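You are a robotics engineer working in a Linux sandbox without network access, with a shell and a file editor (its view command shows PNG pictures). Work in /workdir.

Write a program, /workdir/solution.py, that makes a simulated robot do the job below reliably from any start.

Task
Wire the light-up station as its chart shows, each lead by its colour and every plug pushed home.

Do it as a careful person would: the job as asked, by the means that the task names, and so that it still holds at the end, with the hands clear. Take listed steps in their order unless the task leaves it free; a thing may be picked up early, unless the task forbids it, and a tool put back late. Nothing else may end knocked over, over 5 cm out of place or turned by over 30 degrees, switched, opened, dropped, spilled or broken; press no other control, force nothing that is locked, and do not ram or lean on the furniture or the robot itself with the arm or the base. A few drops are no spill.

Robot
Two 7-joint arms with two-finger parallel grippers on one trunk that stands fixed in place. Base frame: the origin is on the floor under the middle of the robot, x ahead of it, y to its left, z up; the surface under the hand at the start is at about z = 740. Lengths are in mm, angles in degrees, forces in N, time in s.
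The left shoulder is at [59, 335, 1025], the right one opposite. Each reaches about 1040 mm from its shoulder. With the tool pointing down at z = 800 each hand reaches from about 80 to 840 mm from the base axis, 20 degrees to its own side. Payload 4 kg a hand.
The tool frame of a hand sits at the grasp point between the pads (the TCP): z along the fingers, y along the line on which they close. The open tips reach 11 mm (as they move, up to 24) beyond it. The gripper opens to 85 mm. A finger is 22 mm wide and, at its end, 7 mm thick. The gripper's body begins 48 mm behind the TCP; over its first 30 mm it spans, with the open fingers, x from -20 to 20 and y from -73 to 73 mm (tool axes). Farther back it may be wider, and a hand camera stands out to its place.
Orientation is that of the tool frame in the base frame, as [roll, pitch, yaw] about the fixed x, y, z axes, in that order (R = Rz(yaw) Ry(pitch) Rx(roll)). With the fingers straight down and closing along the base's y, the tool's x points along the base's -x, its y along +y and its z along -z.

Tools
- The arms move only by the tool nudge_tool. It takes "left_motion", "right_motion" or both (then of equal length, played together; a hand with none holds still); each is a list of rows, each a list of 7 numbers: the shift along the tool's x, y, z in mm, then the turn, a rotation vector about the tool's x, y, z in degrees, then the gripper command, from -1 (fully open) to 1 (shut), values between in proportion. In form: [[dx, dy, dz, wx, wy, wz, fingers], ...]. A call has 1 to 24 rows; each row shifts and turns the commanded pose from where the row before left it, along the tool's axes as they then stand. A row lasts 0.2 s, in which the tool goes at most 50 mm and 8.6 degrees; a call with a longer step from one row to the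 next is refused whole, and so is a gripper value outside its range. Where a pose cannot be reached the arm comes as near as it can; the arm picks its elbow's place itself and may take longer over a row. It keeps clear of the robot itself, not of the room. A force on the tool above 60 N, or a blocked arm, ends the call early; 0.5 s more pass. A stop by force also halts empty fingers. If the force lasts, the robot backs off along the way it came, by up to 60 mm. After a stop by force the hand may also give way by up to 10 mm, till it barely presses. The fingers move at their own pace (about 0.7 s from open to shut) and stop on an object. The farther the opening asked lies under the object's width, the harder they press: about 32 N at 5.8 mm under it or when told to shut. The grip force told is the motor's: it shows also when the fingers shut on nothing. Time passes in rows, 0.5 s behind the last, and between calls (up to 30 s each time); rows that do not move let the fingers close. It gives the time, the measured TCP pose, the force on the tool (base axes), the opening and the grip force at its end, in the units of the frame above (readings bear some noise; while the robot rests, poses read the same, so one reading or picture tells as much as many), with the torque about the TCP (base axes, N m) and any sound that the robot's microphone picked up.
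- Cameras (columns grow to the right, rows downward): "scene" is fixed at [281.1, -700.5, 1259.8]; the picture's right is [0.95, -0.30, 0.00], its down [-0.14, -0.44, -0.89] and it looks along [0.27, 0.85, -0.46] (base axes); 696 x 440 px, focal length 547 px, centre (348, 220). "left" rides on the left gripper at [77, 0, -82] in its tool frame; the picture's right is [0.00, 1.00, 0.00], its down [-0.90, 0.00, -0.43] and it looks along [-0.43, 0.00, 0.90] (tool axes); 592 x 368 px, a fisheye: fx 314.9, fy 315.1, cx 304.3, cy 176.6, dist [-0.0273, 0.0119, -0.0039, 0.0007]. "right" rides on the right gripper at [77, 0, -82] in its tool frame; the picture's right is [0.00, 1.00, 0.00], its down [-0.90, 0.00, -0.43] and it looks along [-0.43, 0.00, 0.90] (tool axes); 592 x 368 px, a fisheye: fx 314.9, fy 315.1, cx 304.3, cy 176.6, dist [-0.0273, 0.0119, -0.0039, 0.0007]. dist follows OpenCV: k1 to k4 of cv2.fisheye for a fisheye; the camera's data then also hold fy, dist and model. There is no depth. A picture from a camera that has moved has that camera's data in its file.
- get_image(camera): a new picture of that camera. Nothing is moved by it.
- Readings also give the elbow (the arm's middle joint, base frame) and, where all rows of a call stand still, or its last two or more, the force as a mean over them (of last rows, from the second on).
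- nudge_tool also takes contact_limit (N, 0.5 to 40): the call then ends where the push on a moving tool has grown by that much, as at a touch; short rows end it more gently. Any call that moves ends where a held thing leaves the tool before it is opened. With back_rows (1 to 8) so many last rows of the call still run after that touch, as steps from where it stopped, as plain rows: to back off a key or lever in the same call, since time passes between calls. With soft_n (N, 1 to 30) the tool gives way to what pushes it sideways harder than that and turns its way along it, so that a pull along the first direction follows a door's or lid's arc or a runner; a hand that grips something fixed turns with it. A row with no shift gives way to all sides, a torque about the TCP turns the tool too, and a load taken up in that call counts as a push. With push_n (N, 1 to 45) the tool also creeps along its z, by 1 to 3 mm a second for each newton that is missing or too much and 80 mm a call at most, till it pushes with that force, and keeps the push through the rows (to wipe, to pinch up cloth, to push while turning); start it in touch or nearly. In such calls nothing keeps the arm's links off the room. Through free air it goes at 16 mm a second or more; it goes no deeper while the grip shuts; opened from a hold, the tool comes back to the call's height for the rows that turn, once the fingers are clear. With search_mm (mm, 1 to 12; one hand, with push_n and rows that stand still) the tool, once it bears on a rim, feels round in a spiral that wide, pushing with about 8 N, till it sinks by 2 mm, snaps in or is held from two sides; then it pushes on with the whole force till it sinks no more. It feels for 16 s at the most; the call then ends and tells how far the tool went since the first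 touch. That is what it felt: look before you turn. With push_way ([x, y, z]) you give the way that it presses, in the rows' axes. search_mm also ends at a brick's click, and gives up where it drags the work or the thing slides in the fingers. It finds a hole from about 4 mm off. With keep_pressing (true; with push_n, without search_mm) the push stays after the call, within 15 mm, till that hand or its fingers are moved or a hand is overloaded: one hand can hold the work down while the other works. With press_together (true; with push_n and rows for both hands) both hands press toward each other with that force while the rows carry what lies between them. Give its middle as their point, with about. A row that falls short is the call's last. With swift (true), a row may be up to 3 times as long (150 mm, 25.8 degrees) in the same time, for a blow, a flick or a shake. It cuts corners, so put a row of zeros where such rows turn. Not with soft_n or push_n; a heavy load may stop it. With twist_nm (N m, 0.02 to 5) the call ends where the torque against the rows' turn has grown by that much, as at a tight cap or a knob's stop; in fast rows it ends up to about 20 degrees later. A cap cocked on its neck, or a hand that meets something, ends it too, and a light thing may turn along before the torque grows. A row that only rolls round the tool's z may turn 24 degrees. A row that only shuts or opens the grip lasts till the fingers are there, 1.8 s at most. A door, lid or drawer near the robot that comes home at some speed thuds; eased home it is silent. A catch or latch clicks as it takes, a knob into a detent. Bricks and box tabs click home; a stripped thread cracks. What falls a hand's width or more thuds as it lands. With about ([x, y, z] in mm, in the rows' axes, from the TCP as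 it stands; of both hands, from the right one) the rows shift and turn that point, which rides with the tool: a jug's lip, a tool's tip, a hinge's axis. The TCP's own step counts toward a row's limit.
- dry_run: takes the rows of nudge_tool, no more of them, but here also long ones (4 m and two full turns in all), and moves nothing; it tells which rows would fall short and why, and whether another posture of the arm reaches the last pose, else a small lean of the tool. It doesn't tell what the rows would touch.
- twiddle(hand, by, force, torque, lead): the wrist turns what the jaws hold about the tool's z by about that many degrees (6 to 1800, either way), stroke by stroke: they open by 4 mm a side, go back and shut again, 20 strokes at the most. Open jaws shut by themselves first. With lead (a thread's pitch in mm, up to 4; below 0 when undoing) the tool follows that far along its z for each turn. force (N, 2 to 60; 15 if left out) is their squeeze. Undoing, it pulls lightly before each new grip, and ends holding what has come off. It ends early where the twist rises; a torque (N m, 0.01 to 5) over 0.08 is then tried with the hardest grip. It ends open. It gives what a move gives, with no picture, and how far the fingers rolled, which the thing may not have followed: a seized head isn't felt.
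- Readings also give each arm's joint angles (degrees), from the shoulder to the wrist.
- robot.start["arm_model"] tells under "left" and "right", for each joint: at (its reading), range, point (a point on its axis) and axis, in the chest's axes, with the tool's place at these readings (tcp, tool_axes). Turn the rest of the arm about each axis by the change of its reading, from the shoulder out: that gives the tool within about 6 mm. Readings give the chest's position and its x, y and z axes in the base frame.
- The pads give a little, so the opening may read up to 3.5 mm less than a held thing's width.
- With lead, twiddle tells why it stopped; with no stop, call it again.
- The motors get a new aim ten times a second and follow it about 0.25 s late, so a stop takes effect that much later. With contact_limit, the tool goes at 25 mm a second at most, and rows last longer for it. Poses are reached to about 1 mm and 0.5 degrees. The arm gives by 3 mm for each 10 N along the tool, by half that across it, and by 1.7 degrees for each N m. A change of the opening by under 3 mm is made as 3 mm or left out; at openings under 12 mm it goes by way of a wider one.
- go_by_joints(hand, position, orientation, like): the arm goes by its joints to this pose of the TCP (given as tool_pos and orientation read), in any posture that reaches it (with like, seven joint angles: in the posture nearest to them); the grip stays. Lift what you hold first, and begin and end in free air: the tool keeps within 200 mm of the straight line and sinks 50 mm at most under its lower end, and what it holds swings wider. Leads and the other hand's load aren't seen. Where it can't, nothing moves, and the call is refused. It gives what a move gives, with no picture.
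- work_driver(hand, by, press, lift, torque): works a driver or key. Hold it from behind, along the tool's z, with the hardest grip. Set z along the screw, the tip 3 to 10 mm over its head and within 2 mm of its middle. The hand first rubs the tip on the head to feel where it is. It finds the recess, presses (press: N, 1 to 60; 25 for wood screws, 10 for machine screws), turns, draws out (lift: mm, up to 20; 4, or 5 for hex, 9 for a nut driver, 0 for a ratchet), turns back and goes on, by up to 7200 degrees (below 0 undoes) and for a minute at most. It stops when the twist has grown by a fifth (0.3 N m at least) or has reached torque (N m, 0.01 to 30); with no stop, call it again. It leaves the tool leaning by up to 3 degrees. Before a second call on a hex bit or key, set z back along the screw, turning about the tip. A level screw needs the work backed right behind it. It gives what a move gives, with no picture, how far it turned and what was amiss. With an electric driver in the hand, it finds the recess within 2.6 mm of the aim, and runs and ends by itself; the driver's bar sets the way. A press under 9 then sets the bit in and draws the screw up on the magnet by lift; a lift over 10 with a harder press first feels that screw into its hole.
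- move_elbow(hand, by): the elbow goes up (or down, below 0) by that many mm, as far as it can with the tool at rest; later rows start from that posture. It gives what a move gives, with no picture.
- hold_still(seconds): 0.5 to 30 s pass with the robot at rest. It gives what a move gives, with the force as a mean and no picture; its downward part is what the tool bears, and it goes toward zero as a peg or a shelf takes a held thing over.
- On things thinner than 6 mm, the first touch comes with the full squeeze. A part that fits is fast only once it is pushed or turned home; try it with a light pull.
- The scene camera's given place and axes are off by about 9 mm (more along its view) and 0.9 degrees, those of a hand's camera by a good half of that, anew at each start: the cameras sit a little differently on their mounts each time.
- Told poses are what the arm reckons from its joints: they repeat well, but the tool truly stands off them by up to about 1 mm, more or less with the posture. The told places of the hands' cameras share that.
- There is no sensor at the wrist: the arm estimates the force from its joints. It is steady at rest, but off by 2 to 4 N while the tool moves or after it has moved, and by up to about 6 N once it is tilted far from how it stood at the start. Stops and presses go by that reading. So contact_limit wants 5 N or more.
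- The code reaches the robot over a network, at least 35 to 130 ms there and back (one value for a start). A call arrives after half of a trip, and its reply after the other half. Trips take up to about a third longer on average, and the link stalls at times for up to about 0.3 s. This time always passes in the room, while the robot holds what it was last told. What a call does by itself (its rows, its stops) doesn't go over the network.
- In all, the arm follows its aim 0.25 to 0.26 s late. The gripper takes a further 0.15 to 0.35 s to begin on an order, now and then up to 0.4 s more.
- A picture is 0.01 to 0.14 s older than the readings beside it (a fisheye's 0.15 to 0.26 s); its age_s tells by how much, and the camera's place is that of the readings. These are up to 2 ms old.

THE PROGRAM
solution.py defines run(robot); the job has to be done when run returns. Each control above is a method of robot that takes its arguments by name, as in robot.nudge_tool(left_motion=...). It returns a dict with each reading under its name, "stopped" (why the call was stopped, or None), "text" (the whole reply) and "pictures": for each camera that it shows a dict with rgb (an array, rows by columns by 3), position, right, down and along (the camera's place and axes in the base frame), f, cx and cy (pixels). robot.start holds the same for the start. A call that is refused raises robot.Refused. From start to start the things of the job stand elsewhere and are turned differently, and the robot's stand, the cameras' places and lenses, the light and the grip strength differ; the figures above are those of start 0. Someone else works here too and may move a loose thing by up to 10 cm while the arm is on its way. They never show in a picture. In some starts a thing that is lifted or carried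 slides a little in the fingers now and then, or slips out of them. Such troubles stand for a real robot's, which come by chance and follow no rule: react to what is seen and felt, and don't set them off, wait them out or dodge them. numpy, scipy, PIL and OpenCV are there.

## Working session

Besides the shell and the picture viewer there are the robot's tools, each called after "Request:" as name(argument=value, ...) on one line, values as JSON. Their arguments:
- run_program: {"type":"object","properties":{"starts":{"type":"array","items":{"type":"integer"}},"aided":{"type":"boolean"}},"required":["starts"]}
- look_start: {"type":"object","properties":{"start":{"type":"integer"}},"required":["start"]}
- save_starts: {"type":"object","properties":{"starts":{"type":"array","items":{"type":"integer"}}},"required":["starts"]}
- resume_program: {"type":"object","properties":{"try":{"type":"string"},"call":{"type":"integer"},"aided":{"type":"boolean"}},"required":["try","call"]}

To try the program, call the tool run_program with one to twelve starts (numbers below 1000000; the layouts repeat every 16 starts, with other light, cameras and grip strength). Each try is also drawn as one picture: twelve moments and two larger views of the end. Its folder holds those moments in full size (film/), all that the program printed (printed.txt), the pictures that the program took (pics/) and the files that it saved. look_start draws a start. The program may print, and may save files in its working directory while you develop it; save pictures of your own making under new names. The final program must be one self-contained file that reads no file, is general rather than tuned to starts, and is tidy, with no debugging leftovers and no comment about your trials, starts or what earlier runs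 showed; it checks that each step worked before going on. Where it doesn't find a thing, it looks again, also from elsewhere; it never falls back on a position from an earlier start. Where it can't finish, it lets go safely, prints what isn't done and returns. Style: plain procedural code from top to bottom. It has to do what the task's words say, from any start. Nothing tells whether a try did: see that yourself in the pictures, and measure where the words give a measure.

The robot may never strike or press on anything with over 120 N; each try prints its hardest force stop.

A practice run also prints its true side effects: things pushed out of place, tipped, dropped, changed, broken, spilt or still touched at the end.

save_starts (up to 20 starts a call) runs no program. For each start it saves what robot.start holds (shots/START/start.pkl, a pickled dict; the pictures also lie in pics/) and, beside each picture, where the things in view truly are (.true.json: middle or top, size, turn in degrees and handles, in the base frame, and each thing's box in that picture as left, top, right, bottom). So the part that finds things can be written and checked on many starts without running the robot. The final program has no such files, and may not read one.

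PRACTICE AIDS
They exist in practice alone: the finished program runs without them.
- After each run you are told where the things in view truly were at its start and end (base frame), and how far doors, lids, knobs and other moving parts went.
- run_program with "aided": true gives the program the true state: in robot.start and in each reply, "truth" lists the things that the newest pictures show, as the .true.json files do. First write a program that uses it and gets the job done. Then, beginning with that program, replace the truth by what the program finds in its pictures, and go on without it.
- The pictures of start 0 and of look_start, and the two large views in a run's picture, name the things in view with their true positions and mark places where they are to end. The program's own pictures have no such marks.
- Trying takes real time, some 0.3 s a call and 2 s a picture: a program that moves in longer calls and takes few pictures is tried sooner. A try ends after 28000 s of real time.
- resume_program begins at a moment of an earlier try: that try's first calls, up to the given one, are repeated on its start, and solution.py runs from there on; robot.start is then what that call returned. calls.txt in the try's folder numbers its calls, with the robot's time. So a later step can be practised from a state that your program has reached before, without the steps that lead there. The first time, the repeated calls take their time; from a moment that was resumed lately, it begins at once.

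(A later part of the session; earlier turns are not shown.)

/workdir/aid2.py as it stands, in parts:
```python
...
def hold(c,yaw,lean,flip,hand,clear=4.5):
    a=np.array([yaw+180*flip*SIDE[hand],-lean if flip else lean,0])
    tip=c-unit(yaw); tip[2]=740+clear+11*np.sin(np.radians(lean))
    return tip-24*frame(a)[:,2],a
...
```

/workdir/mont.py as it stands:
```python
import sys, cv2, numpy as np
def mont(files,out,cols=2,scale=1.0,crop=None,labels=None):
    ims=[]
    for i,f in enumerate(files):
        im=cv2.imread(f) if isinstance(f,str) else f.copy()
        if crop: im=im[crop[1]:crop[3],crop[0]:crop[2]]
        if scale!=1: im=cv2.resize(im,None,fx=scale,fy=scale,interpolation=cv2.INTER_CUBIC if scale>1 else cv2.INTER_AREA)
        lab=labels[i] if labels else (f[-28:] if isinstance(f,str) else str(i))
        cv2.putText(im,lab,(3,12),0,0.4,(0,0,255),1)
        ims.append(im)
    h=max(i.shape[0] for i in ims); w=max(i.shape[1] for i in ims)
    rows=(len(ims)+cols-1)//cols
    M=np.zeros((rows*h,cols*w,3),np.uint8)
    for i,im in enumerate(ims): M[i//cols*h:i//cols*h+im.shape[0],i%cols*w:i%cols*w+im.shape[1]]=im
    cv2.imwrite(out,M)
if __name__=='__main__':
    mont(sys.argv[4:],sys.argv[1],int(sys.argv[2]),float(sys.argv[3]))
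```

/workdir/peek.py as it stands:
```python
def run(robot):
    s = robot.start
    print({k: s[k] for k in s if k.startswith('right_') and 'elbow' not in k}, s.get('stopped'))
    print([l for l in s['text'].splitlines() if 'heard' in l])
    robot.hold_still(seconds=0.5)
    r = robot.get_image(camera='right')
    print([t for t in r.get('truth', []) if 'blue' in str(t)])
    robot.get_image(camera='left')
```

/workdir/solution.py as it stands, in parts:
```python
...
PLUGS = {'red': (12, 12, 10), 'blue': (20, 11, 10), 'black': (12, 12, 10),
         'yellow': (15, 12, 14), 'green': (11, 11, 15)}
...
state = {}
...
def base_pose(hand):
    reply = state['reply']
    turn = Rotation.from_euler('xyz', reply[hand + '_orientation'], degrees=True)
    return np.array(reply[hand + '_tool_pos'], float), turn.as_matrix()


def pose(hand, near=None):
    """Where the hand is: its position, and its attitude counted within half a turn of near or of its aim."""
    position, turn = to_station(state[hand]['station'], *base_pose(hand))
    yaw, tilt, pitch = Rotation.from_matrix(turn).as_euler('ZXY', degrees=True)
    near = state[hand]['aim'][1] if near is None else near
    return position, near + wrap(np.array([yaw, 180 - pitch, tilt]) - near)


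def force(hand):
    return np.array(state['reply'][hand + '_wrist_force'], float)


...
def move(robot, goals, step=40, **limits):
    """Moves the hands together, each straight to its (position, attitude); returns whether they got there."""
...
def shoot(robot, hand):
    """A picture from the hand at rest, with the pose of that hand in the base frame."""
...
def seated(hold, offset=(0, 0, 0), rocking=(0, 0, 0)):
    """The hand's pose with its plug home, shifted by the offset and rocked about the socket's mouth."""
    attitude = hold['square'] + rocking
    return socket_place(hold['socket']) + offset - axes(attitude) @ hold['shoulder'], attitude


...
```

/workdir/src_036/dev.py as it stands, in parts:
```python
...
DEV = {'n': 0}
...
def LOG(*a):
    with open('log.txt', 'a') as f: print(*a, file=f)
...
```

Request:
resume_program(try="040_start700010", call=86, aided=true)

```text
start 700010: the program ran to its end; ended at 111 s after 3 calls; force stops 0; side effects: lw blue lead a is still touched; lw blue lead b is still touched; picture: runs/041_start700010/film.png
truly, at the start (base frame, mm): red lead middle [669.0, -22.0, 742.0]; red plug middle [681.0, 179.0, 746.0], turned -4.0 degrees; red plug middle [655.0, -223.0, 746.0], turned 176.0 degrees; blue lead middle [599.0, -95.0, 742.0]; blue plug middle [607.0, 106.0, 745.0], turned -2.0 degrees; blue plug middle [590.0, -295.0, 745.0], turned 178.0 degrees; black lead middle [563.0, -31.0, 742.0]; black plug middle [561.0, 170.0, 746.0], turned 0.0 degrees; black plug middle [562.0, -233.0, 746.0], turned -180.0 degrees; yellow lead middle [518.0, -62.0, 742.0]; yellow plug middle [517.0, 141.0, 746.0], turned 0.0 degrees; yellow plug middle [517.0, -265.0, 746.0], turned -180.0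 degrees; green lead middle [478.0, -10.0, 742.0]; green plug middle [484.0, 193.0, 745.0], turned -2.0 degrees; green plug middle [470.0, -214.0, 745.0], turned 178.0 degrees
truly, at the end (base frame, mm): red lead middle [662.0, -22.0, 742.0]; red plug middle [657.0, 179.0, 746.0], turned -3.0 degrees; red plug middle [655.0, -223.0, 746.0], turned 176.0 degrees; blue lead middle [594.0, -95.0, 781.0]; blue plug middle [602.0, 106.0, 790.0], turned -2.0 degrees; blue plug middle [584.0, -295.0, 791.0], turned 178.0 degrees; black lead middle [563.0, -31.0, 742.0]; black plug middle [561.0, 170.0, 746.0], turned 0.0 degrees; black plug middle [562.0, -233.0, 746.0], turned -180.0 degrees; yellow lead middle [518.0, -62.0, 742.0]; yellow plug middle [517.0, 141.0, 746.0], turned 0.0 degrees; yellow plug middle [517.0, -265.0, 746.0], turned -180.0 degrees; green lead middle [478.0, -10.0, 742.0]; green plug middle [484.0, 193.0, 745.0], turned -2.0 degrees; green plug middle [470.0, -214.0, 745.0], turned 178.0 degrees; brass guide plate middle [550.0, -495.0, 744.0], turned -86.0 degrees
{'right_tool_pos': [584.5, -293.2, 813.0], 'right_orientation': [179.9, 0.0, 87.8], 'right_wrist_force': [-1.0, -0.6, -1.8], 'right_wrist_torque': [0.03, -0.09, -0.11], 'right_opening': 20.1, 'right_finger_force': 42.1, 'right_joint angles': [1.3, 43.7, -4.3, 87.7, 4.0, 48.7, 80.7]} None
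[]
[{'name': 'blue lead', 'centre': [594.0, -95.0, 781.0], 'corners': [[585.0, -274.0, 791.0], [585.0, -274.0, 791.0], [601.0, 85.0, 790.0], [601.0, 85.0, 790.0]], 'top_z': 791.0}, {'name': 'blue plug', 'centre': [602.0, 106.0, 790.0], 'size': [20.0, 11.0, 46.0], 'yaw': -2.0, 'tilt': 90, 'foot_top_z': [785.0, 796.0]}, {'name': 'blue plug', 'centre': [584.0, -295.0, 791.0], 'size': [20.0, 11.0, 46.0], 'yaw': 178.0, 'tilt': 90, 'foot_top_z': [785.0, 796.0]}]
```

Request:
resume_program(try="040_start700010", call=93, aided=true)

```text
start 700010: the program ran to its end; ended at 121 s after 3 calls; force stops 0; side effects: lw blue lead a is still touched; lw blue lead b is still touched; picture: runs/042_start700010/film.png
truly, at the start (base frame, mm): red lead middle [669.0, -22.0, 742.0]; red plug middle [681.0, 179.0, 746.0], turned -4.0 degrees; red plug middle [655.0, -223.0, 746.0], turned 176.0 degrees; blue lead middle [599.0, -95.0, 742.0]; blue plug middle [607.0, 106.0, 745.0], turned -2.0 degrees; blue plug middle [590.0, -295.0, 745.0], turned 178.0 degrees; black lead middle [563.0, -31.0, 742.0]; black plug middle [561.0, 170.0, 746.0], turned 0.0 degrees; black plug middle [562.0, -233.0, 746.0], turned -180.0 degrees; yellow lead middle [518.0, -62.0, 742.0]; yellow plug middle [517.0, 141.0, 746.0], turned 0.0 degrees; yellow plug middle [517.0, -265.0, 746.0], turned -180.0 degrees; green lead middle [478.0, -10.0, 742.0]; green plug middle [484.0, 193.0, 745.0], turned -2.0 degrees; green plug middle [470.0, -214.0, 745.0], turned 178.0 degrees
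truly, at the end (base frame, mm): red lead middle [662.0, -22.0, 742.0]; red plug middle [657.0, 179.0, 746.0], turned -3.0 degrees; red plug middle [655.0, -223.0, 746.0], turned 176.0 degrees; blue lead middle [551.0, -69.0, 777.0]; blue plug middle [524.0, 99.0, 835.0], turned -30.0 degrees; blue plug middle [681.0, -181.0, 775.0], turned -90.0 degrees; black lead middle [563.0, -31.0, 742.0]; black plug middle [561.0, 170.0, 746.0], turned 0.0 degrees; black plug middle [562.0, -233.0, 746.0], turned -180.0 degrees; yellow lead middle [517.0, -62.0, 742.0]; yellow plug middle [517.0, 141.0, 746.0], turned 0.0 degrees; yellow plug middle [517.0, -265.0, 746.0], turned -180.0 degrees; green lead middle [478.0, -10.0, 742.0]; green plug middle [484.0, 193.0, 745.0], turned -2.0 degrees; green plug middle [470.0, -214.0, 745.0], turned 178.0 degrees; wiring chart middle [945.0, -59.0, 873.0], turned -90.0 degrees
{'right_tool_pos': [677.8, -180.6, 801.0], 'right_orientation': [179.5, 0.7, 179.9], 'right_wrist_force': [-0.8, -0.8, -0.6], 'right_wrist_torque': [0.2, -0.01, -0.19], 'right_opening': 20.1, 'right_finger_force': 42.1, 'right_joint angles': [2.3, 59.9, -26.6, 59.7, 25.1, 64.7, 152.4]} None
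[]
[{'name': 'blue lead', 'centre': [551.0, -69.0, 777.0], 'corners': [[503.0, 60.0, 830.0], [640.0, -179.0, 756.0], [662.0, -181.0, 767.0], [514.0, 81.0, 834.0]], 'top_z': 834.0}, {'name': 'blue plug', 'centre': [524.0, 99.0, 835.0], 'size': [20.0, 11.0, 46.0], 'yaw': -30.0, 'tilt': 90, 'foot_top_z': [829.0, 840.0]}, {'name': 'blue plug', 'centre': [681.0, -181.0, 775.0], 'size': [20.0, 11.0, 46.0], 'yaw': -90.0, 'tilt': 113, 'foot_top_z': [761.0, 790.0]}]
```

Request:
resume_program(try="040_start700010", call=95, aided=true)

```text
start 700010: the program ran to its end; ended at 126 s after 3 calls; force stops 0; side effects: lw blue lead a is still touched; lw blue lead b is still touched; picture: runs/043_start700010/film.png
truly, at the start (base frame, mm): red lead middle [669.0, -22.0, 742.0]; red plug middle [681.0, 179.0, 746.0], turned -4.0 degrees; red plug middle [655.0, -223.0, 746.0], turned 176.0 degrees; blue lead middle [599.0, -95.0, 742.0]; blue plug middle [607.0, 106.0, 745.0], turned -2.0 degrees; blue plug middle [590.0, -295.0, 745.0], turned 178.0 degrees; black lead middle [563.0, -31.0, 742.0]; black plug middle [561.0, 170.0, 746.0], turned 0.0 degrees; black plug middle [562.0, -233.0, 746.0], turned -180.0 degrees; yellow lead middle [518.0, -62.0, 742.0]; yellow plug middle [517.0, 141.0, 746.0], turned 0.0 degrees; yellow plug middle [517.0, -265.0, 746.0], turned -180.0 degrees; green lead middle [478.0, -10.0, 742.0]; green plug middle [484.0, 193.0, 745.0], turned -2.0 degrees; green plug middle [470.0, -214.0, 745.0], turned 178.0 degrees
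truly, at the end (base frame, mm): red lead middle [662.0, -22.0, 742.0]; red plug middle [657.0, 179.0, 746.0], turned -3.0 degrees; red plug middle [654.0, -223.0, 747.0], turned 173.0 degrees; blue lead middle [561.0, -70.0, 780.0]; blue plug middle [524.0, 99.0, 835.0], turned -30.0 degrees; blue plug middle [693.0, -180.0, 767.0], turned -90.0 degrees; black lead middle [563.0, -31.0, 742.0]; black plug middle [561.0, 170.0, 746.0], turned 0.0 degrees; black plug middle [562.0, -233.0, 746.0], turned -180.0 degrees; yellow lead middle [517.0, -62.0, 742.0]; yellow plug middle [517.0, 141.0, 746.0], turned 0.0 degrees; yellow plug middle [517.0, -265.0, 746.0], turned -180.0 degrees; green lead middle [478.0, -10.0, 742.0]; green plug middle [484.0, 193.0, 745.0], turned -2.0 degrees; green plug middle [470.0, -214.0, 745.0], turned 178.0 degrees; wiring chart middle [945.0, -59.0, 873.0], turned -90.0 degrees
{'right_tool_pos': [692.0, -180.0, 794.1], 'right_orientation': [-179.4, -1.4, -179.9], 'right_wrist_force': [-27.8, -4.1, -2.3], 'right_wrist_torque': [0.15, 0.21, -0.02], 'right_opening': 20.1, 'right_finger_force': 42.0, 'right_joint angles': [4.0, 64.1, -26.2, 51.0, 25.1, 70.9, 154.6]} None
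[]
[{'name': 'blue lead', 'centre': [561.0, -70.0, 780.0], 'corners': [[503.0, 60.0, 831.0], [662.0, -180.0, 745.0], [679.0, -180.0, 752.0], [514.0, 81.0, 835.0]], 'top_z': 835.0}, {'name': 'blue plug', 'centre': [524.0, 99.0, 835.0], 'size': [20.0, 11.0, 46.0], 'yaw': -30.0, 'tilt': 90, 'foot_top_z': [829.0, 841.0]}, {'name': 'blue plug', 'centre': [693.0, -180.0, 767.0], 'size': [20.0, 11.0, 46.0], 'yaw': -90.0, 'tilt': 136, 'foot_top_z': [747.0, 787.0]}]
```

Request:
resume_program(try="040_start700010", call=131, aided=true)

```text
start 700010: the program ran to its end; ended at 160 s after 3 calls; force stops 0; side effects: lw blue lead a is still touched; lw blue lead b is still touched; picture: runs/044_start700010/film.png
truly, at the start (base frame, mm): red lead middle [669.0, -22.0, 742.0]; red plug middle [681.0, 179.0, 746.0], turned -4.0 degrees; red plug middle [655.0, -223.0, 746.0], turned 176.0 degrees; blue lead middle [599.0, -95.0, 742.0]; blue plug middle [607.0, 106.0, 745.0], turned -2.0 degrees; blue plug middle [590.0, -295.0, 745.0], turned 178.0 degrees; black lead middle [563.0, -31.0, 742.0]; black plug middle [561.0, 170.0, 746.0], turned 0.0 degrees; black plug middle [562.0, -233.0, 746.0], turned -180.0 degrees; yellow lead middle [518.0, -62.0, 742.0]; yellow plug middle [517.0, 141.0, 746.0], turned 0.0 degrees; yellow plug middle [517.0, -265.0, 746.0], turned -180.0 degrees; green lead middle [478.0, -10.0, 742.0]; green plug middle [484.0, 193.0, 745.0], turned -2.0 degrees; green plug middle [470.0, -214.0, 745.0], turned 178.0 degrees
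truly, at the end (base frame, mm): red lead middle [652.0, -21.0, 742.0]; red plug middle [657.0, 179.0, 746.0], turned -2.0 degrees; red plug middle [641.0, -220.0, 746.0], turned -169.0 degrees; blue lead middle [513.0, -72.0, 785.0]; blue plug middle [524.0, 99.0, 835.0], turned -30.0 degrees; blue plug middle [621.0, -179.0, 763.0], turned -90.0 degrees; black lead middle [563.0, -31.0, 742.0]; black plug middle [561.0, 170.0, 746.0], turned 0.0 degrees; black plug middle [562.0, -233.0, 746.0], turned -180.0 degrees; yellow lead middle [517.0, -62.0, 742.0]; yellow plug middle [517.0, 141.0, 746.0], turned 0.0 degrees; yellow plug middle [517.0, -265.0, 746.0], turned -180.0 degrees; green lead middle [478.0, -10.0, 742.0]; green plug middle [484.0, 193.0, 745.0], turned -2.0 degrees; green plug middle [470.0, -214.0, 745.0], turned 178.0 degrees; black die plate middle [650.0, -490.0, 745.0], turned -93.0 degrees
{'right_tool_pos': [620.5, -179.6, 791.5], 'right_orientation': [179.8, 0.3, -180.0], 'right_wrist_force': [-0.4, -1.0, 5.8], 'right_wrist_torque': [0.02, 0.25, -0.01], 'right_opening': 20.1, 'right_finger_force': 42.1, 'right_joint angles': [1.2, 54.5, -27.0, 75.1, 26.3, 56.2, 147.0]} None
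[]
[{'name': 'blue lead', 'centre': [513.0, -72.0, 785.0], 'corners': [[502.0, 61.0, 831.0], [545.0, -157.0, 758.0], [613.0, -180.0, 746.0], [514.0, 81.0, 834.0]], 'top_z': 834.0}, {'name': 'blue plug', 'centre': [524.0, 99.0, 835.0], 'size': [20.0, 11.0, 46.0], 'yaw': -30.0, 'tilt': 90, 'foot_top_z': [829.0, 840.0]}, {'name': 'blue plug', 'centre': [621.0, -179.0, 763.0], 'size': [20.0, 11.0, 46.0], 'yaw': -90.0, 'tilt': 156, 'foot_top_z': [740.0, 786.0]}]
```

```bash
cd /workdir && cp sol_039.py solution.py; ls -d runs/04*; ls runs/04[1-4]*/pics
```

```text
runs/040_start700006
runs/040_start700007
runs/040_start700008
runs/040_start700009
runs/040_start700010
runs/040_start700011
runs/040_start700013
runs/040_start700014
runs/041_start700010
runs/042_start700010
runs/043_start700010
runs/044_start700010
runs/041_start700010/pics:
107_right.json
107_right.png
108_left.json
108_left.png

runs/042_start700010/pics:
116_right.json
116_right.png
117_left.json
117_left.png

runs/043_start700010/pics:
120_right.json
120_right.png
121_left.json
121_left.png

runs/044_start700010/pics:
161_right.json
161_right.png
162_left.json
162_left.png
```

```bash
cd /workdir && cp peek.py solution.py
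```

```text
(no output)
```

Request:
resume_program(try="040_start700010", call=90, aided=true)

```text
start 700010: the program ran to its end; ended at 117 s after 3 calls; force stops 0; side effects: lw blue lead a is still touched; lw blue lead b is still touched; picture: runs/045_start700010/film.png
truly, at the start (base frame, mm): red lead middle [669.0, -22.0, 742.0]; red plug middle [681.0, 179.0, 746.0], turned -4.0 degrees; red plug middle [655.0, -223.0, 746.0], turned 176.0 degrees; blue lead middle [599.0, -95.0, 742.0]; blue plug middle [607.0, 106.0, 745.0], turned -2.0 degrees; blue plug middle [590.0, -295.0, 745.0], turned 178.0 degrees; black lead middle [563.0, -31.0, 742.0]; black plug middle [561.0, 170.0, 746.0], turned 0.0 degrees; black plug middle [562.0, -233.0, 746.0], turned -180.0 degrees; yellow lead middle [518.0, -62.0, 742.0]; yellow plug middle [517.0, 141.0, 746.0], turned 0.0 degrees; yellow plug middle [517.0, -265.0, 746.0], turned -180.0 degrees; green lead middle [478.0, -10.0, 742.0]; green plug middle [484.0, 193.0, 745.0], turned -2.0 degrees; green plug middle [470.0, -214.0, 745.0], turned 178.0 degrees
truly, at the end (base frame, mm): red lead middle [662.0, -22.0, 742.0]; red plug middle [657.0, 179.0, 746.0], turned -3.0 degrees; red plug middle [655.0, -223.0, 746.0], turned 176.0 degrees; blue lead middle [549.0, -70.0, 778.0]; blue plug middle [524.0, 99.0, 835.0], turned -30.0 degrees; blue plug middle [681.0, -180.0, 773.0], turned -91.0 degrees; black lead middle [563.0, -31.0, 742.0]; black plug middle [561.0, 170.0, 746.0], turned 0.0 degrees; black plug middle [562.0, -233.0, 746.0], turned -180.0 degrees; yellow lead middle [518.0, -62.0, 742.0]; yellow plug middle [517.0, 141.0, 746.0], turned 0.0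 degrees; yellow plug middle [517.0, -265.0, 746.0], turned -180.0 degrees; green lead middle [478.0, -10.0, 742.0]; green plug middle [484.0, 193.0, 745.0], turned -2.0 degrees; green plug middle [470.0, -214.0, 745.0], turned 178.0 degrees; wiring chart middle [945.0, -59.0, 873.0], turned -90.0 degrees
{'right_tool_pos': [677.6, -179.8, 798.7], 'right_orientation': [180.0, 0.1, 179.8], 'right_wrist_force': [-2.0, -1.4, -1.4], 'right_wrist_torque': [0.39, -0.24, -0.11], 'right_opening': 20.1, 'right_finger_force': 42.1, 'right_joint angles': [2.9, 60.5, -26.3, 58.6, 25.1, 65.8, 152.4]} None
[]
[{'name': 'blue lead', 'centre': [549.0, -70.0, 778.0], 'corners': [[503.0, 60.0, 830.0], [638.0, -179.0, 758.0], [660.0, -180.0, 767.0], [514.0, 81.0, 834.0]], 'top_z': 834.0}, {'name': 'blue plug', 'centre': [524.0, 99.0, 835.0], 'size': [20.0, 11.0, 46.0], 'yaw': -30.0, 'tilt': 90, 'foot_top_z': [829.0, 840.0]}, {'name': 'blue plug', 'centre': [681.0, -180.0, 773.0], 'size': [20.0, 11.0, 46.0], 'yaw': -91.0, 'tilt': 107, 'foot_top_z': [760.0, 785.0]}]
```

Request:
resume_program(try="040_start700010", call=91, aided=true)

```text
start 700010: the program ran to its end; ended at 120 s after 3 calls; force stops 0; side effects: lw blue lead a is still touched; lw blue lead b is still touched; picture: runs/046_start700010/film.png
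truly, at the start (base frame, mm): red lead middle [669.0, -22.0, 742.0]; red plug middle [681.0, 179.0, 746.0], turned -4.0 degrees; red plug middle [655.0, -223.0, 746.0], turned 176.0 degrees; blue lead middle [599.0, -95.0, 742.0]; blue plug middle [607.0, 106.0, 745.0], turned -2.0 degrees; blue plug middle [590.0, -295.0, 745.0], turned 178.0 degrees; black lead middle [563.0, -31.0, 742.0]; black plug middle [561.0, 170.0, 746.0], turned 0.0 degrees; black plug middle [562.0, -233.0, 746.0], turned -180.0 degrees; yellow lead middle [518.0, -62.0, 742.0]; yellow plug middle [517.0, 141.0, 746.0], turned 0.0 degrees; yellow plug middle [517.0, -265.0, 746.0], turned -180.0 degrees; green lead middle [478.0, -10.0, 742.0]; green plug middle [484.0, 193.0, 745.0], turned -2.0 degrees; green plug middle [470.0, -214.0, 745.0], turned 178.0 degrees
truly, at the end (base frame, mm): red lead middle [662.0, -22.0, 742.0]; red plug middle [657.0, 179.0, 746.0], turned -3.0 degrees; red plug middle [655.0, -223.0, 746.0], turned 176.0 degrees; blue lead middle [556.0, -69.0, 777.0]; blue plug middle [524.0, 99.0, 835.0], turned -30.0 degrees; blue plug middle [688.0, -180.0, 773.0], turned -90.0 degrees; black lead middle [563.0, -31.0, 742.0]; black plug middle [561.0, 170.0, 746.0], turned 0.0 degrees; black plug middle [562.0, -233.0, 746.0], turned -180.0 degrees; yellow lead middle [518.0, -62.0, 742.0]; yellow plug middle [517.0, 141.0, 746.0], turned 0.0 degrees; yellow plug middle [517.0, -265.0, 746.0], turned -180.0 degrees; green lead middle [478.0, -10.0, 742.0]; green plug middle [484.0, 193.0, 745.0], turned -2.0 degrees; green plug middle [470.0, -214.0, 745.0], turned 178.0 degrees; wiring chart middle [945.0, -59.0, 873.0], turned -90.0 degrees
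{'right_tool_pos': [686.0, -179.4, 798.7], 'right_orientation': [-179.7, -0.6, -179.8], 'right_wrist_force': [0.2, -0.8, -0.9], 'right_wrist_torque': [0.35, 0.1, -0.08], 'right_opening': 20.1, 'right_finger_force': 42.1, 'right_joint angles': [3.4, 62.1, -26.3, 54.8, 25.0, 68.5, 153.7]} stopped in row 9 (right hand): the force on the tool changed by as much as was asked; the commanded pose now lies on the row's line, as far along as the tool got
[]
[{'name': 'blue lead', 'centre': [556.0, -69.0, 777.0], 'corners': [[504.0, 60.0, 830.0], [647.0, -179.0, 755.0], [669.0, -181.0, 765.0], [514.0, 81.0, 834.0]], 'top_z': 834.0}, {'name': 'blue plug', 'centre': [524.0, 99.0, 835.0], 'size': [20.0, 11.0, 46.0], 'yaw': -30.0, 'tilt': 90, 'foot_top_z': [829.0, 840.0]}, {'name': 'blue plug', 'centre': [688.0, -180.0, 773.0], 'size': [20.0, 11.0, 46.0], 'yaw': -90.0, 'tilt': 112, 'foot_top_z': [759.0, 787.0]}]
```

```bash
cd /workdir && cp sol_039.py solution.py; python3 - <<'E'
import glob,cv2
from mont import mont
F=[glob.glob(f'runs/{r}_start700010/pics/*_right.png')[0] for r in ('041','045','046','042','043','044')]
mont([cv2.resize(cv2.imread(f)[110:330,190:420],None,fx=2,fy=2,interpolation=cv2.INTER_CUBIC) for f in F],'v/a.png',3,1.0,labels=['86','90','91','93','95','131'])
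E
```

```text
(no output)
```

View /workdir/v/a.png

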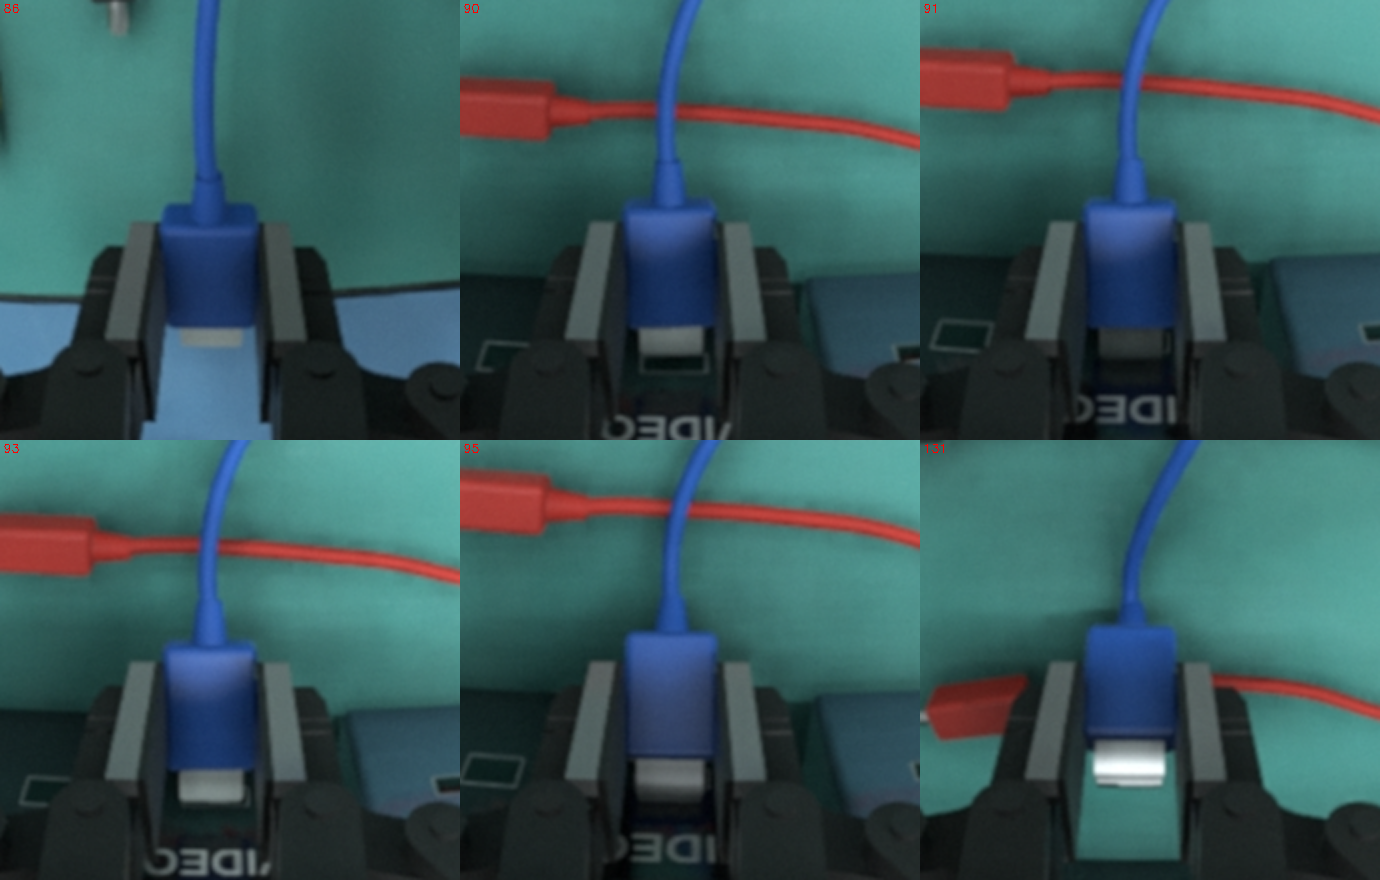

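```bash
cd /workdir && cat src/x_roll.py; grep -l 'x_roll\|ROLL' runs/*/solution.py 2>/dev/null; for f in $(grep -l 'ROLL' runs/*/solution.py 2>/dev/null); do cat $(dirname $f)/printed.txt | head -20; done; cat > src/x_held.py <<'E'


_probe = probe
def probe(robot, hold, y, z):
    if (y, z) == (0, 0) and not hold.get('looked'):
        hold['looked'] = True
        hand, tip = hold['hand'], PLUGS[hold['colour']][2]
        held(robot, hold)
        move(robot, {hand: seated(hold, [-tip - 4, 0, 0])})
        f0 = force(hand)
        ok = move(robot, {hand: seated(hold, [-tip + 5, 0, 0])}, step=1.2, contact_limit=7)
        LOG('! gentle', hold['socket'], hand, ok, round(pose(hand)[0][0] - seated(hold, [-tip, 0, 0])[0][0], 1), force(hand) - f0)
    return _probe(robot, hold, y, z)
def held(robot, hold):
    state['now'] = hold
    shoot(robot, hold['hand'])
    c = base_pose(hold['hand'])[0]
    T = [t for t in DEV.get('truth') or [] if t['name'] == hold['colour'] + ' plug']
    T = min(T, key=lambda t: np.linalg.norm(t['centre'] - c)) if T else None
    LOG('! held', hold['colour'], hold['square'], T and (np.array(T['centre']) - c, T.get('tilt'), T.get('yaw')))
E
sh mk.sh; cat src/x_held.py >> solution.py; python3 -c "import solution"
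```

```text
import glob
def run(robot):
    robot = Spy(robot)
    D = '/workdir/runs/017_start78/'
    d = pickle.load(open(glob.glob(D + 'p027*')[0], 'rb')); state.update(d['state']); state['reply'] = robot._r.start
    pic = d['pic']; pic['rgb'] = pic['rgb'].astype(np.float32)
    points = grid(-50 + ticks(55), 158 + ticks(55), 6)
    plug = find_plugs(tints(top_view(pic, points))['blue'], points, 'blue')[0]
    hold = plan_hold(plug, ['left'], 'jig VIDEO')
    hand = 'left'
    state[hand]['gap'] = 0; state[hand]['aim'] = (None, np.array([60., 10, 0])); state[hand]['aim'] = pose(hand)
    front = axes(hold['square']).T @ (socket_place('jig VIDEO') - hold['seat'])
    print(plug, hold['seat'], front)
    carry(robot, [(hold, hold['seat'] + [-75, 0, 35], hold['square'])])
    carry(robot, [(hold, hold['seat'] + [-24, 0, 0], hold['square'])])
    shoot(robot, hand)
    for tw in ([0, 0, 0], [0, 0, -3], [0, 0, 3], [0, 0, -6], [0, 0, 6], [0, 3, 0], [0, -3, 0], [0, 0, 0]):
        att = hold['square'] + tw
        seat = socket_place('jig VIDEO') - axes(att) @ front
        move(robot, {hand: (seat + [-15, 0, 0], att)})
        state['heard'] = ''
        move(robot, {hand: (seat + [2, 0, 0], att)}, step=2.5, contact_limit=12)
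        p = pose(hand)[0]
        print(tw, p - seat, state['reply']['left_wrist_force'], state['heard'])
        move(robot, {hand: (seat + [-25, 0, 0], att)}, step=5)
        print('    back', state['heard'], state['reply']['left_opening'])
runs/009_start0/solution.py
runs/009_start1/solution.py
runs/009_start10/solution.py
runs/009_start12/solution.py
runs/009_start2/solution.py
red 0 [619.0, 176.0, 746.0] 88.0 90 [740.0, 752.0]
  rake
red 0 [595.0, 177.0, 746.0] 91.0 90 [740.0, 752.0]
   left [91.  0.  0.] 621
   opening 12.0
    heard: snap
   seat [-0.3  0.   0. ] True
red 1 [599.0, -164.0, 746.0] -70.0 90 [740.0, 752.0]
   right [-70.  10.   0.] 676
   opening 12.0
    heard: snap
   seat [-0.8  0.1  0.3] True
blue 0 [527.0, -231.0, 745.0] -85.0 90 [740.0, 751.0]
   right [-85.   0.   0.] 634
   opening 20.0
    heard: snap
   seat [-1.1 -0.2  0. ] True
blue 1 [532.0, 167.0, 745.0] 66.0 90 [740.0, 751.0]
   left [66. 10.  0.] 676
   opening 20.0
red 0 [637.0, 185.0, 746.0] 88.0 90 [740.0, 752.0]
  rake
red 0 [587.0, 183.0, 746.0] 112.0 90 [740.0, 752.0]
   left [112.   0.   0.] 621
   opening 12.0
    heard: snap
   seat [-0.8  0.3 -0.1] True
red 1 [611.0, -162.0, 746.0] -68.0 90 [740.0, 752.0]
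  rake
red 1 [604.0, -164.0, 746.0] -69.0 90 [740.0, 752.0]
   right [-69.  10.   0.] 676
   opening 12.0
    heard: snap
   seat [-1.1  0.3 -0.3] True
blue 0 [547.0, -185.0, 745.0] -90.0 90 [740.0, 751.0]
   right [-90.   0.   0.] 634
   opening 20.0
    heard: snap
   seat [-0.2  0.3  0.4] True
blue 1 [547.0, 215.0, 745.0] 82.0 90 [740.0, 751.0]
red 0 [681.0, 179.0, 746.0] 86.0 90 [740.0, 752.0]
  rake
red 0 [648.0, 179.0, 746.0] 99.0 90 [740.0, 752.0]
   left [99.  0.  0.] 683
   opening 12.0
    heard: snap
   seat [0.1 0.8 0. ] True
red 1 [654.0, -212.0, 746.0] -68.0 90 [740.0, 752.0]
   right [-68.  10.   0.] 689
   opening 12.0
    heard: snap
   seat [1.3 0.8 0.6] True
blue 0 [590.0, -295.0, 745.0] -92.0 90 [740.0, 751.0]
   right [-92.   0.   0.] 668
   opening 20.0
    heard: snap
   seat [0.  0.5 0. ] True
blue 1 [608.0, 116.0, 745.0] 96.0 90 [740.0, 751.0]
   right [-84.   0.   0.] 711
   opening 0.0
red 0 [637.0, 185.0, 746.0] 89.0 90 [740.0, 752.0]
  rake
red 0 [596.0, 188.0, 746.0] -81.0 90 [740.0, 752.0]
   left [99.  0.  0.] 621
   opening 12.0
   seat [-9.  -0.7 -0.9] False
red 0 [549.0, 168.0, 747.0] 39.0 90 [740.0, 753.0]
   left [39.  0.  0.] 621
   opening 12.0
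   seat [-8.6  0.1 -2.4] False
red 0 [559.0, 173.0, 746.0] 36.0 90 [740.0, 752.0]
   left [36.  0.  0.] 621
   opening 12.0
   seat [-9.2 -0.4 -2.3] False
red 1 [560.0, 176.0, 746.0] 28.0 90 [740.0, 752.0]
   left [28.  0.  0.] 658
   opening 12.0
   seat [-11.2  -1.   -1.1] False
red 1 [545.0, 30.0, 757.0] 51.0 48 [736.0, 778.0]
ROLLED
red 0 [606.0, 297.0, 746.0] 93.0 90 [740.0, 752.0]
  rake
red 0 [598.0, 297.0, 746.0] 85.0 90 [740.0, 752.0]
   left [85.  0.  0.] 603
   opening 12.0
    heard: snap
   seat [ 0.3 -0.1  0.7] True
red 1 [621.0, -59.0, 746.0] -65.0 90 [740.0, 752.0]
  rake
red 1 [606.0, -61.0, 746.0] -65.0 90 [740.0, 752.0]
   left [115.   0.   0.] 676
   opening 12.0
    heard: snap
   seat [-0.7 -0.4  0.7] True
blue 0 [557.0, -120.0, 745.0] -91.0 90 [740.0, 751.0]
   right [-91.   0.   0.] 674
   opening 20.0
    heard: snap
   seat [-0.6  0.3  0.4] True
blue 1 [567.0, 289.0, 745.0] 93.0 90 [740.0, 751.0]
```

Request:
run_program(starts=[700010,160012,12,700015,700014,700008], aided=true)

```text
start 700010: the program ran to its end; ended at 450 s after 316 calls; force stops 0; side effects: none; picture: runs/047_start700010/film.png
truly, at the start (base frame, mm): red lead middle [669.0, -22.0, 742.0]; red plug middle [681.0, 179.0, 746.0], turned -4.0 degrees; red plug middle [655.0, -223.0, 746.0], turned 176.0 degrees; blue lead middle [599.0, -95.0, 742.0]; blue plug middle [607.0, 106.0, 745.0], turned -2.0 degrees; blue plug middle [590.0, -295.0, 745.0], turned 178.0 degrees; black lead middle [563.0, -31.0, 742.0]; black plug middle [561.0, 170.0, 746.0], turned 0.0 degrees; black plug middle [562.0, -233.0, 746.0], turned -180.0 degrees; yellow lead middle [518.0, -62.0, 742.0]; yellow plug middle [517.0, 141.0, 746.0], turned 0.0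 degrees; yellow plug middle [517.0, -265.0, 746.0], turned -180.0 degrees; green lead middle [478.0, -10.0, 742.0]; green plug middle [484.0, 193.0, 745.0], turned -2.0 degrees; green plug middle [470.0, -214.0, 745.0], turned 178.0 degrees
truly, at the end (base frame, mm): red lead middle [590.0, 70.0, 757.0]; red plug middle [696.0, 125.0, 776.0], turned -90.0 degrees; red plug middle [696.0, 16.0, 775.0], turned -90.0 degrees; blue lead middle [590.0, -147.0, 759.0]; blue plug middle [696.0, -116.0, 776.0], turned -90.0 degrees; blue plug middle [696.0, -180.0, 776.0], turned -89.0 degrees; black lead middle [590.0, 114.0, 760.0]; black plug middle [696.0, 167.0, 776.0], turned -90.0 degrees; black plug middle [696.0, 60.0, 776.0], turned -90.0 degrees; yellow lead middle [593.0, -147.0, 760.0]; yellow plug middle [698.0, -72.0, 776.0], turned -90.0 degrees; yellow plug middle [698.0, -222.0, 776.0], turned -90.0 degrees; green lead middle [617.0, -167.0, 768.0]; green plug middle [698.0, -28.0, 776.0], turned -90.0 degrees; green plug middle [699.0, -306.0, 776.0], turned -90.0 degrees; brass guide plate middle [550.0, -495.0, 744.0], turned -86.0 degrees
All five leads are plugged in.

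start 160012: the program ran to its end; ended at 524 s after 367 calls; force stops 0; side effects: none; picture: runs/047_start160012/film.png
truly, at the start (base frame, mm): red lead middle [635.0, -16.0, 742.0]; red plug middle [637.0, 185.0, 746.0], turned -1.0 degrees; red plug middle [632.0, -217.0, 746.0], turned 179.0 degrees; blue lead middle [537.0, 44.0, 742.0]; blue plug middle [525.0, 245.0, 745.0], turned 3.0 degrees; blue plug middle [547.0, -157.0, 745.0], turned -177.0 degrees; black lead middle [620.0, 52.0, 742.0]; black plug middle [628.0, 253.0, 746.0], turned -3.0 degrees; black plug middle [610.0, -149.0, 746.0], turned 178.0 degrees; yellow lead middle [456.0, 23.0, 742.0]; yellow plug middle [454.0, 226.0, 746.0], turned 0.0 degrees; yellow plug middle [456.0, -180.0, 746.0], turned -180.0 degrees; green lead middle [489.0, -46.0, 742.0]; green plug middle [486.0, 158.0, 745.0], turned 1.0 degrees; green plug middle [491.0, -249.0, 745.0], turned -179.0 degrees; brass guide plate middle [500.0, -445.0, 744.0], turned -86.0 degrees
truly, at the end (base frame, mm): red lead middle [541.0, 121.0, 762.0]; red plug middle [646.0, 175.0, 776.0], turned -4.0 degrees; red plug middle [646.0, 66.0, 776.0], turned 27.0 degrees; blue lead middle [540.0, -98.0, 758.0]; blue plug middle [646.0, -66.0, 776.0], turned -90.0 degrees; blue plug middle [646.0, -130.0, 776.0], turned -90.0 degrees; black lead middle [540.0, 163.0, 759.0]; black plug middle [646.0, 217.0, 776.0], turned -90.0 degrees; black plug middle [646.0, 110.0, 776.0], turned -90.0 degrees; yellow lead middle [543.0, -97.0, 760.0]; yellow plug middle [648.0, -22.0, 776.0], turned -90.0 degrees; yellow plug middle [648.0, -172.0, 776.0], turned -90.0 degrees; green lead middle [567.0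, -117.0, 768.0]; green plug middle [648.0, 22.0, 776.0], turned -90.0 degrees; green plug middle [649.0, -256.0, 776.0], turned -90.0 degrees; brass guide plate middle [500.0, -445.0, 744.0], turned -86.0 degrees
All five leads are plugged in.

start 12: the program ran to its end; ended at 510 s after 362 calls; force stops 0; side effects: none; picture: runs/047_start12/film.png
truly, at the start (base frame, mm): red lead middle [635.0, -16.0, 742.0]; red plug middle [637.0, 185.0, 746.0], turned -1.0 degrees; red plug middle [632.0, -217.0, 746.0], turned 179.0 degrees; blue lead middle [537.0, 44.0, 742.0]; blue plug middle [525.0, 245.0, 745.0], turned 3.0 degrees; blue plug middle [547.0, -157.0, 745.0], turned -177.0 degrees; black lead middle [620.0, 52.0, 742.0]; black plug middle [628.0, 253.0, 746.0], turned -3.0 degrees; black plug middle [610.0, -149.0, 746.0], turned 178.0 degrees; yellow lead middle [456.0, 23.0, 742.0]; yellow plug middle [454.0, 226.0, 746.0], turned 0.0 degrees; yellow plug middle [456.0, -180.0, 746.0], turned -180.0 degrees; green lead middle [489.0, -46.0, 742.0]; green plug middle [486.0, 158.0, 745.0], turned 1.0 degrees; green plug middle [491.0, -249.0, 745.0], turned -179.0 degrees; brass guide plate middle [500.0, -445.0, 744.0], turned -86.0 degrees
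truly, at the end (base frame, mm): red lead middle [540.0, 120.0, 762.0]; red plug middle [646.0, 175.0, 776.0], turned 169.0 degrees; red plug middle [646.0, 66.0, 776.0], turned -3.0 degrees; blue lead middle [540.0, -98.0, 758.0]; blue plug middle [646.0, -66.0, 776.0], turned -90.0 degrees; blue plug middle [646.0, -130.0, 776.0], turned -90.0 degrees; black lead middle [540.0, 163.0, 758.0]; black plug middle [646.0, 217.0, 775.0], turned -90.0 degrees; black plug middle [646.0, 110.0, 776.0], turned -90.0 degrees; yellow lead middle [543.0, -97.0, 760.0]; yellow plug middle [648.0, -22.0, 776.0], turned -90.0 degrees; yellow plug middle [648.0, -172.0, 776.0], turned -90.0 degrees; green lead middle [567.0, -117.0, 768.0]; green plug middle [648.0, 22.0, 776.0], turned -90.0 degrees; green plug middle [649.0, -256.0, 776.0], turned -90.0 degrees; brass guide plate middle [500.0, -445.0, 744.0], turned -86.0 degrees
All five leads are plugged in.

start 700015: the program ran to its end; ended at 592 s after 393 calls; force stops 0; side effects: none; picture: runs/047_start700015/film.png
truly, at the start (base frame, mm): red lead middle [622.0, -64.0, 742.0]; red plug middle [636.0, 137.0, 746.0], turned -4.0 degrees; red plug middle [607.0, -264.0, 746.0], turned 176.0 degrees; blue lead middle [532.0, -56.0, 744.0]; blue plug middle [515.0, 144.0, 745.0], turned 3.0 degrees; blue plug middle [540.0, -256.0, 745.0], turned 178.0 degrees; black lead middle [550.0, -51.0, 742.0]; black plug middle [595.0, 145.0, 746.0], turned -15.0 degrees; black plug middle [495.0, -243.0, 746.0], turned 170.0 degrees; yellow lead middle [465.0, -132.0, 742.0]; yellow plug middle [460.0, 71.0, 746.0], turned 1.0 degrees; yellow plug middle [468.0, -335.0, 746.0], turned -179.0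 degrees; green lead middle [429.0, -138.0, 742.0]; green plug middle [430.0, 65.0, 745.0], turned 0.0 degrees; green plug middle [427.0, -342.0, 745.0], turned 180.0 degrees; brass guide plate middle [500.0, -545.0, 744.0], turned -86.0 degrees
truly, at the end (base frame, mm): red lead middle [541.0, 19.0, 757.0]; red plug middle [646.0, 75.0, 776.0], turned -90.0 degrees; red plug middle [646.0, -34.0, 776.0], turned -90.0 degrees; blue lead middle [540.0, -195.0, 758.0]; blue plug middle [646.0, -166.0, 776.0], turned -91.0 degrees; blue plug middle [646.0, -230.0, 776.0], turned -90.0 degrees; black lead middle [540.0, 64.0, 759.0]; black plug middle [646.0, 117.0, 776.0], turned -90.0 degrees; black plug middle [646.0, 10.0, 776.0], turned -90.0 degrees; yellow lead middle [543.0, -198.0, 760.0]; yellow plug middle [648.0, -122.0, 776.0], turned -90.0 degrees; yellow plug middle [648.0, -272.0, 776.0], turned -90.0 degrees; green lead middle [567.0, -217.0, 767.0]; green plug middle [648.0, -78.0, 776.0], turned -90.0 degrees; green plug middle [649.0, -356.0, 776.0], turned -90.0 degrees; brass guide plate middle [500.0, -545.0, 744.0], turned -86.0 degrees
All five leads are plugged in.

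start 700014: the program ran to its end; ended at 530 s after 355 calls; force stops 0; side effects: none; picture: runs/047_start700014/film.png
truly, at the start (base frame, mm): red lead middle [626.0, 6.0, 742.0]; red plug middle [612.0, 206.0, 746.0], turned 6.0 degrees; red plug middle [636.0, -195.0, 746.0], turned -177.0 degrees; blue lead middle [604.0, -92.0, 742.0]; blue plug middle [609.0, 109.0, 745.0], turned -2.0 degrees; blue plug middle [596.0, -293.0, 745.0], turned 178.0 degrees; black lead middle [556.0, 9.0, 742.0]; black plug middle [545.0, 210.0, 746.0], turned 3.0 degrees; black plug middle [564.0, -192.0, 746.0], turned -177.0 degrees; yellow lead middle [473.0, -33.0, 742.0]; yellow plug middle [478.0, 170.0, 746.0], turned -2.0 degrees; yellow plug middle [466.0, -236.0, 746.0], turned 178.0 degrees; green lead middle [428.0, -1.0, 742.0]; green plug middle [446.0, 202.0, 745.0], turned -5.0 degrees; green plug middle [408.0, -203.0, 745.0], turned 175.0 degrees; brass guide plate middle [500.0, -495.0, 744.0], turned -86.0 degrees
truly, at the end (base frame, mm): red lead middle [541.0, 70.0, 758.0]; red plug middle [646.0, 125.0, 776.0], turned -90.0 degrees; red plug middle [646.0, 16.0, 776.0], turned -90.0 degrees; blue lead middle [540.0, -146.0, 758.0]; blue plug middle [646.0, -116.0, 776.0], turned -90.0 degrees; blue plug middle [646.0, -180.0, 776.0], turned -89.0 degrees; black lead middle [540.0, 112.0, 759.0]; black plug middle [646.0, 167.0, 776.0], turned -90.0 degrees; black plug middle [646.0, 60.0, 775.0], turned -90.0 degrees; yellow lead middle [543.0, -148.0, 760.0]; yellow plug middle [648.0, -72.0, 776.0], turned -90.0 degrees; yellow plug middle [648.0, -222.0, 776.0], turned -90.0 degrees; green lead middle [567.0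, -168.0, 767.0]; green plug middle [648.0, -28.0, 776.0], turned -90.0 degrees; green plug middle [649.0, -306.0, 776.0], turned -90.0 degrees; brass guide plate middle [500.0, -495.0, 744.0], turned -86.0 degrees
All five leads are plugged in.

start 700008: the program ran to its end; ended at 503 s after 356 calls; force stops 0; side effects: none; picture: runs/047_start700008/film.png
truly, at the start (base frame, mm): red lead middle [607.0, 56.0, 743.0]; red plug middle [636.0, 256.0, 746.0], turned -8.0 degrees; red plug middle [570.0, -142.0, 748.0], turned 169.0 degrees; blue lead middle [576.0, -39.0, 742.0]; blue plug middle [567.0, 161.0, 745.0], turned 2.0 degrees; blue plug middle [584.0, -240.0, 745.0], turned -178.0 degrees; black lead middle [491.0, 41.0, 742.0]; black plug middle [475.0, 242.0, 746.0], turned 4.0 degrees; black plug middle [504.0, -160.0, 746.0], turned -176.0 degrees; yellow lead middle [470.0, -28.0, 742.0]; yellow plug middle [461.0, 175.0, 746.0], turned 2.0 degrees; yellow plug middle [476.0, -231.0, 746.0], turned -178.0 degrees; green lead middle [423.0, -36.0, 742.0]; green plug middle [413.0, 167.0, 745.0], turned 2.0 degrees; green plug middle [431.0, -239.0, 745.0], turned -178.0 degrees
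truly, at the end (base frame, mm): red lead middle [541.0, 119.0, 758.0]; red plug middle [646.0, 175.0, 776.0], turned -90.0 degrees; red plug middle [646.0, 66.0, 776.0], turned -90.0 degrees; blue lead middle [540.0, -95.0, 757.0]; blue plug middle [646.0, -66.0, 775.0], turned -91.0 degrees; blue plug middle [646.0, -130.0, 776.0], turned -90.0 degrees; black lead middle [540.0, 164.0, 759.0]; black plug middle [646.0, 217.0, 776.0], turned -90.0 degrees; black plug middle [646.0, 110.0, 776.0], turned -90.0 degrees; yellow lead middle [543.0, -98.0, 759.0]; yellow plug middle [648.0, -22.0, 776.0], turned -90.0 degrees; yellow plug middle [648.0, -172.0, 776.0], turned -90.0 degrees; green lead middle [567.0, -117.0, 767.0]; green plug middle [648.0, 22.0, 776.0], turned -90.0 degrees; green plug middle [649.0, -256.0, 776.0], turned -90.0 degrees; brass guide plate middle [500.0, -445.0, 744.0], turned -86.0 degrees
All five leads are plugged in.
```

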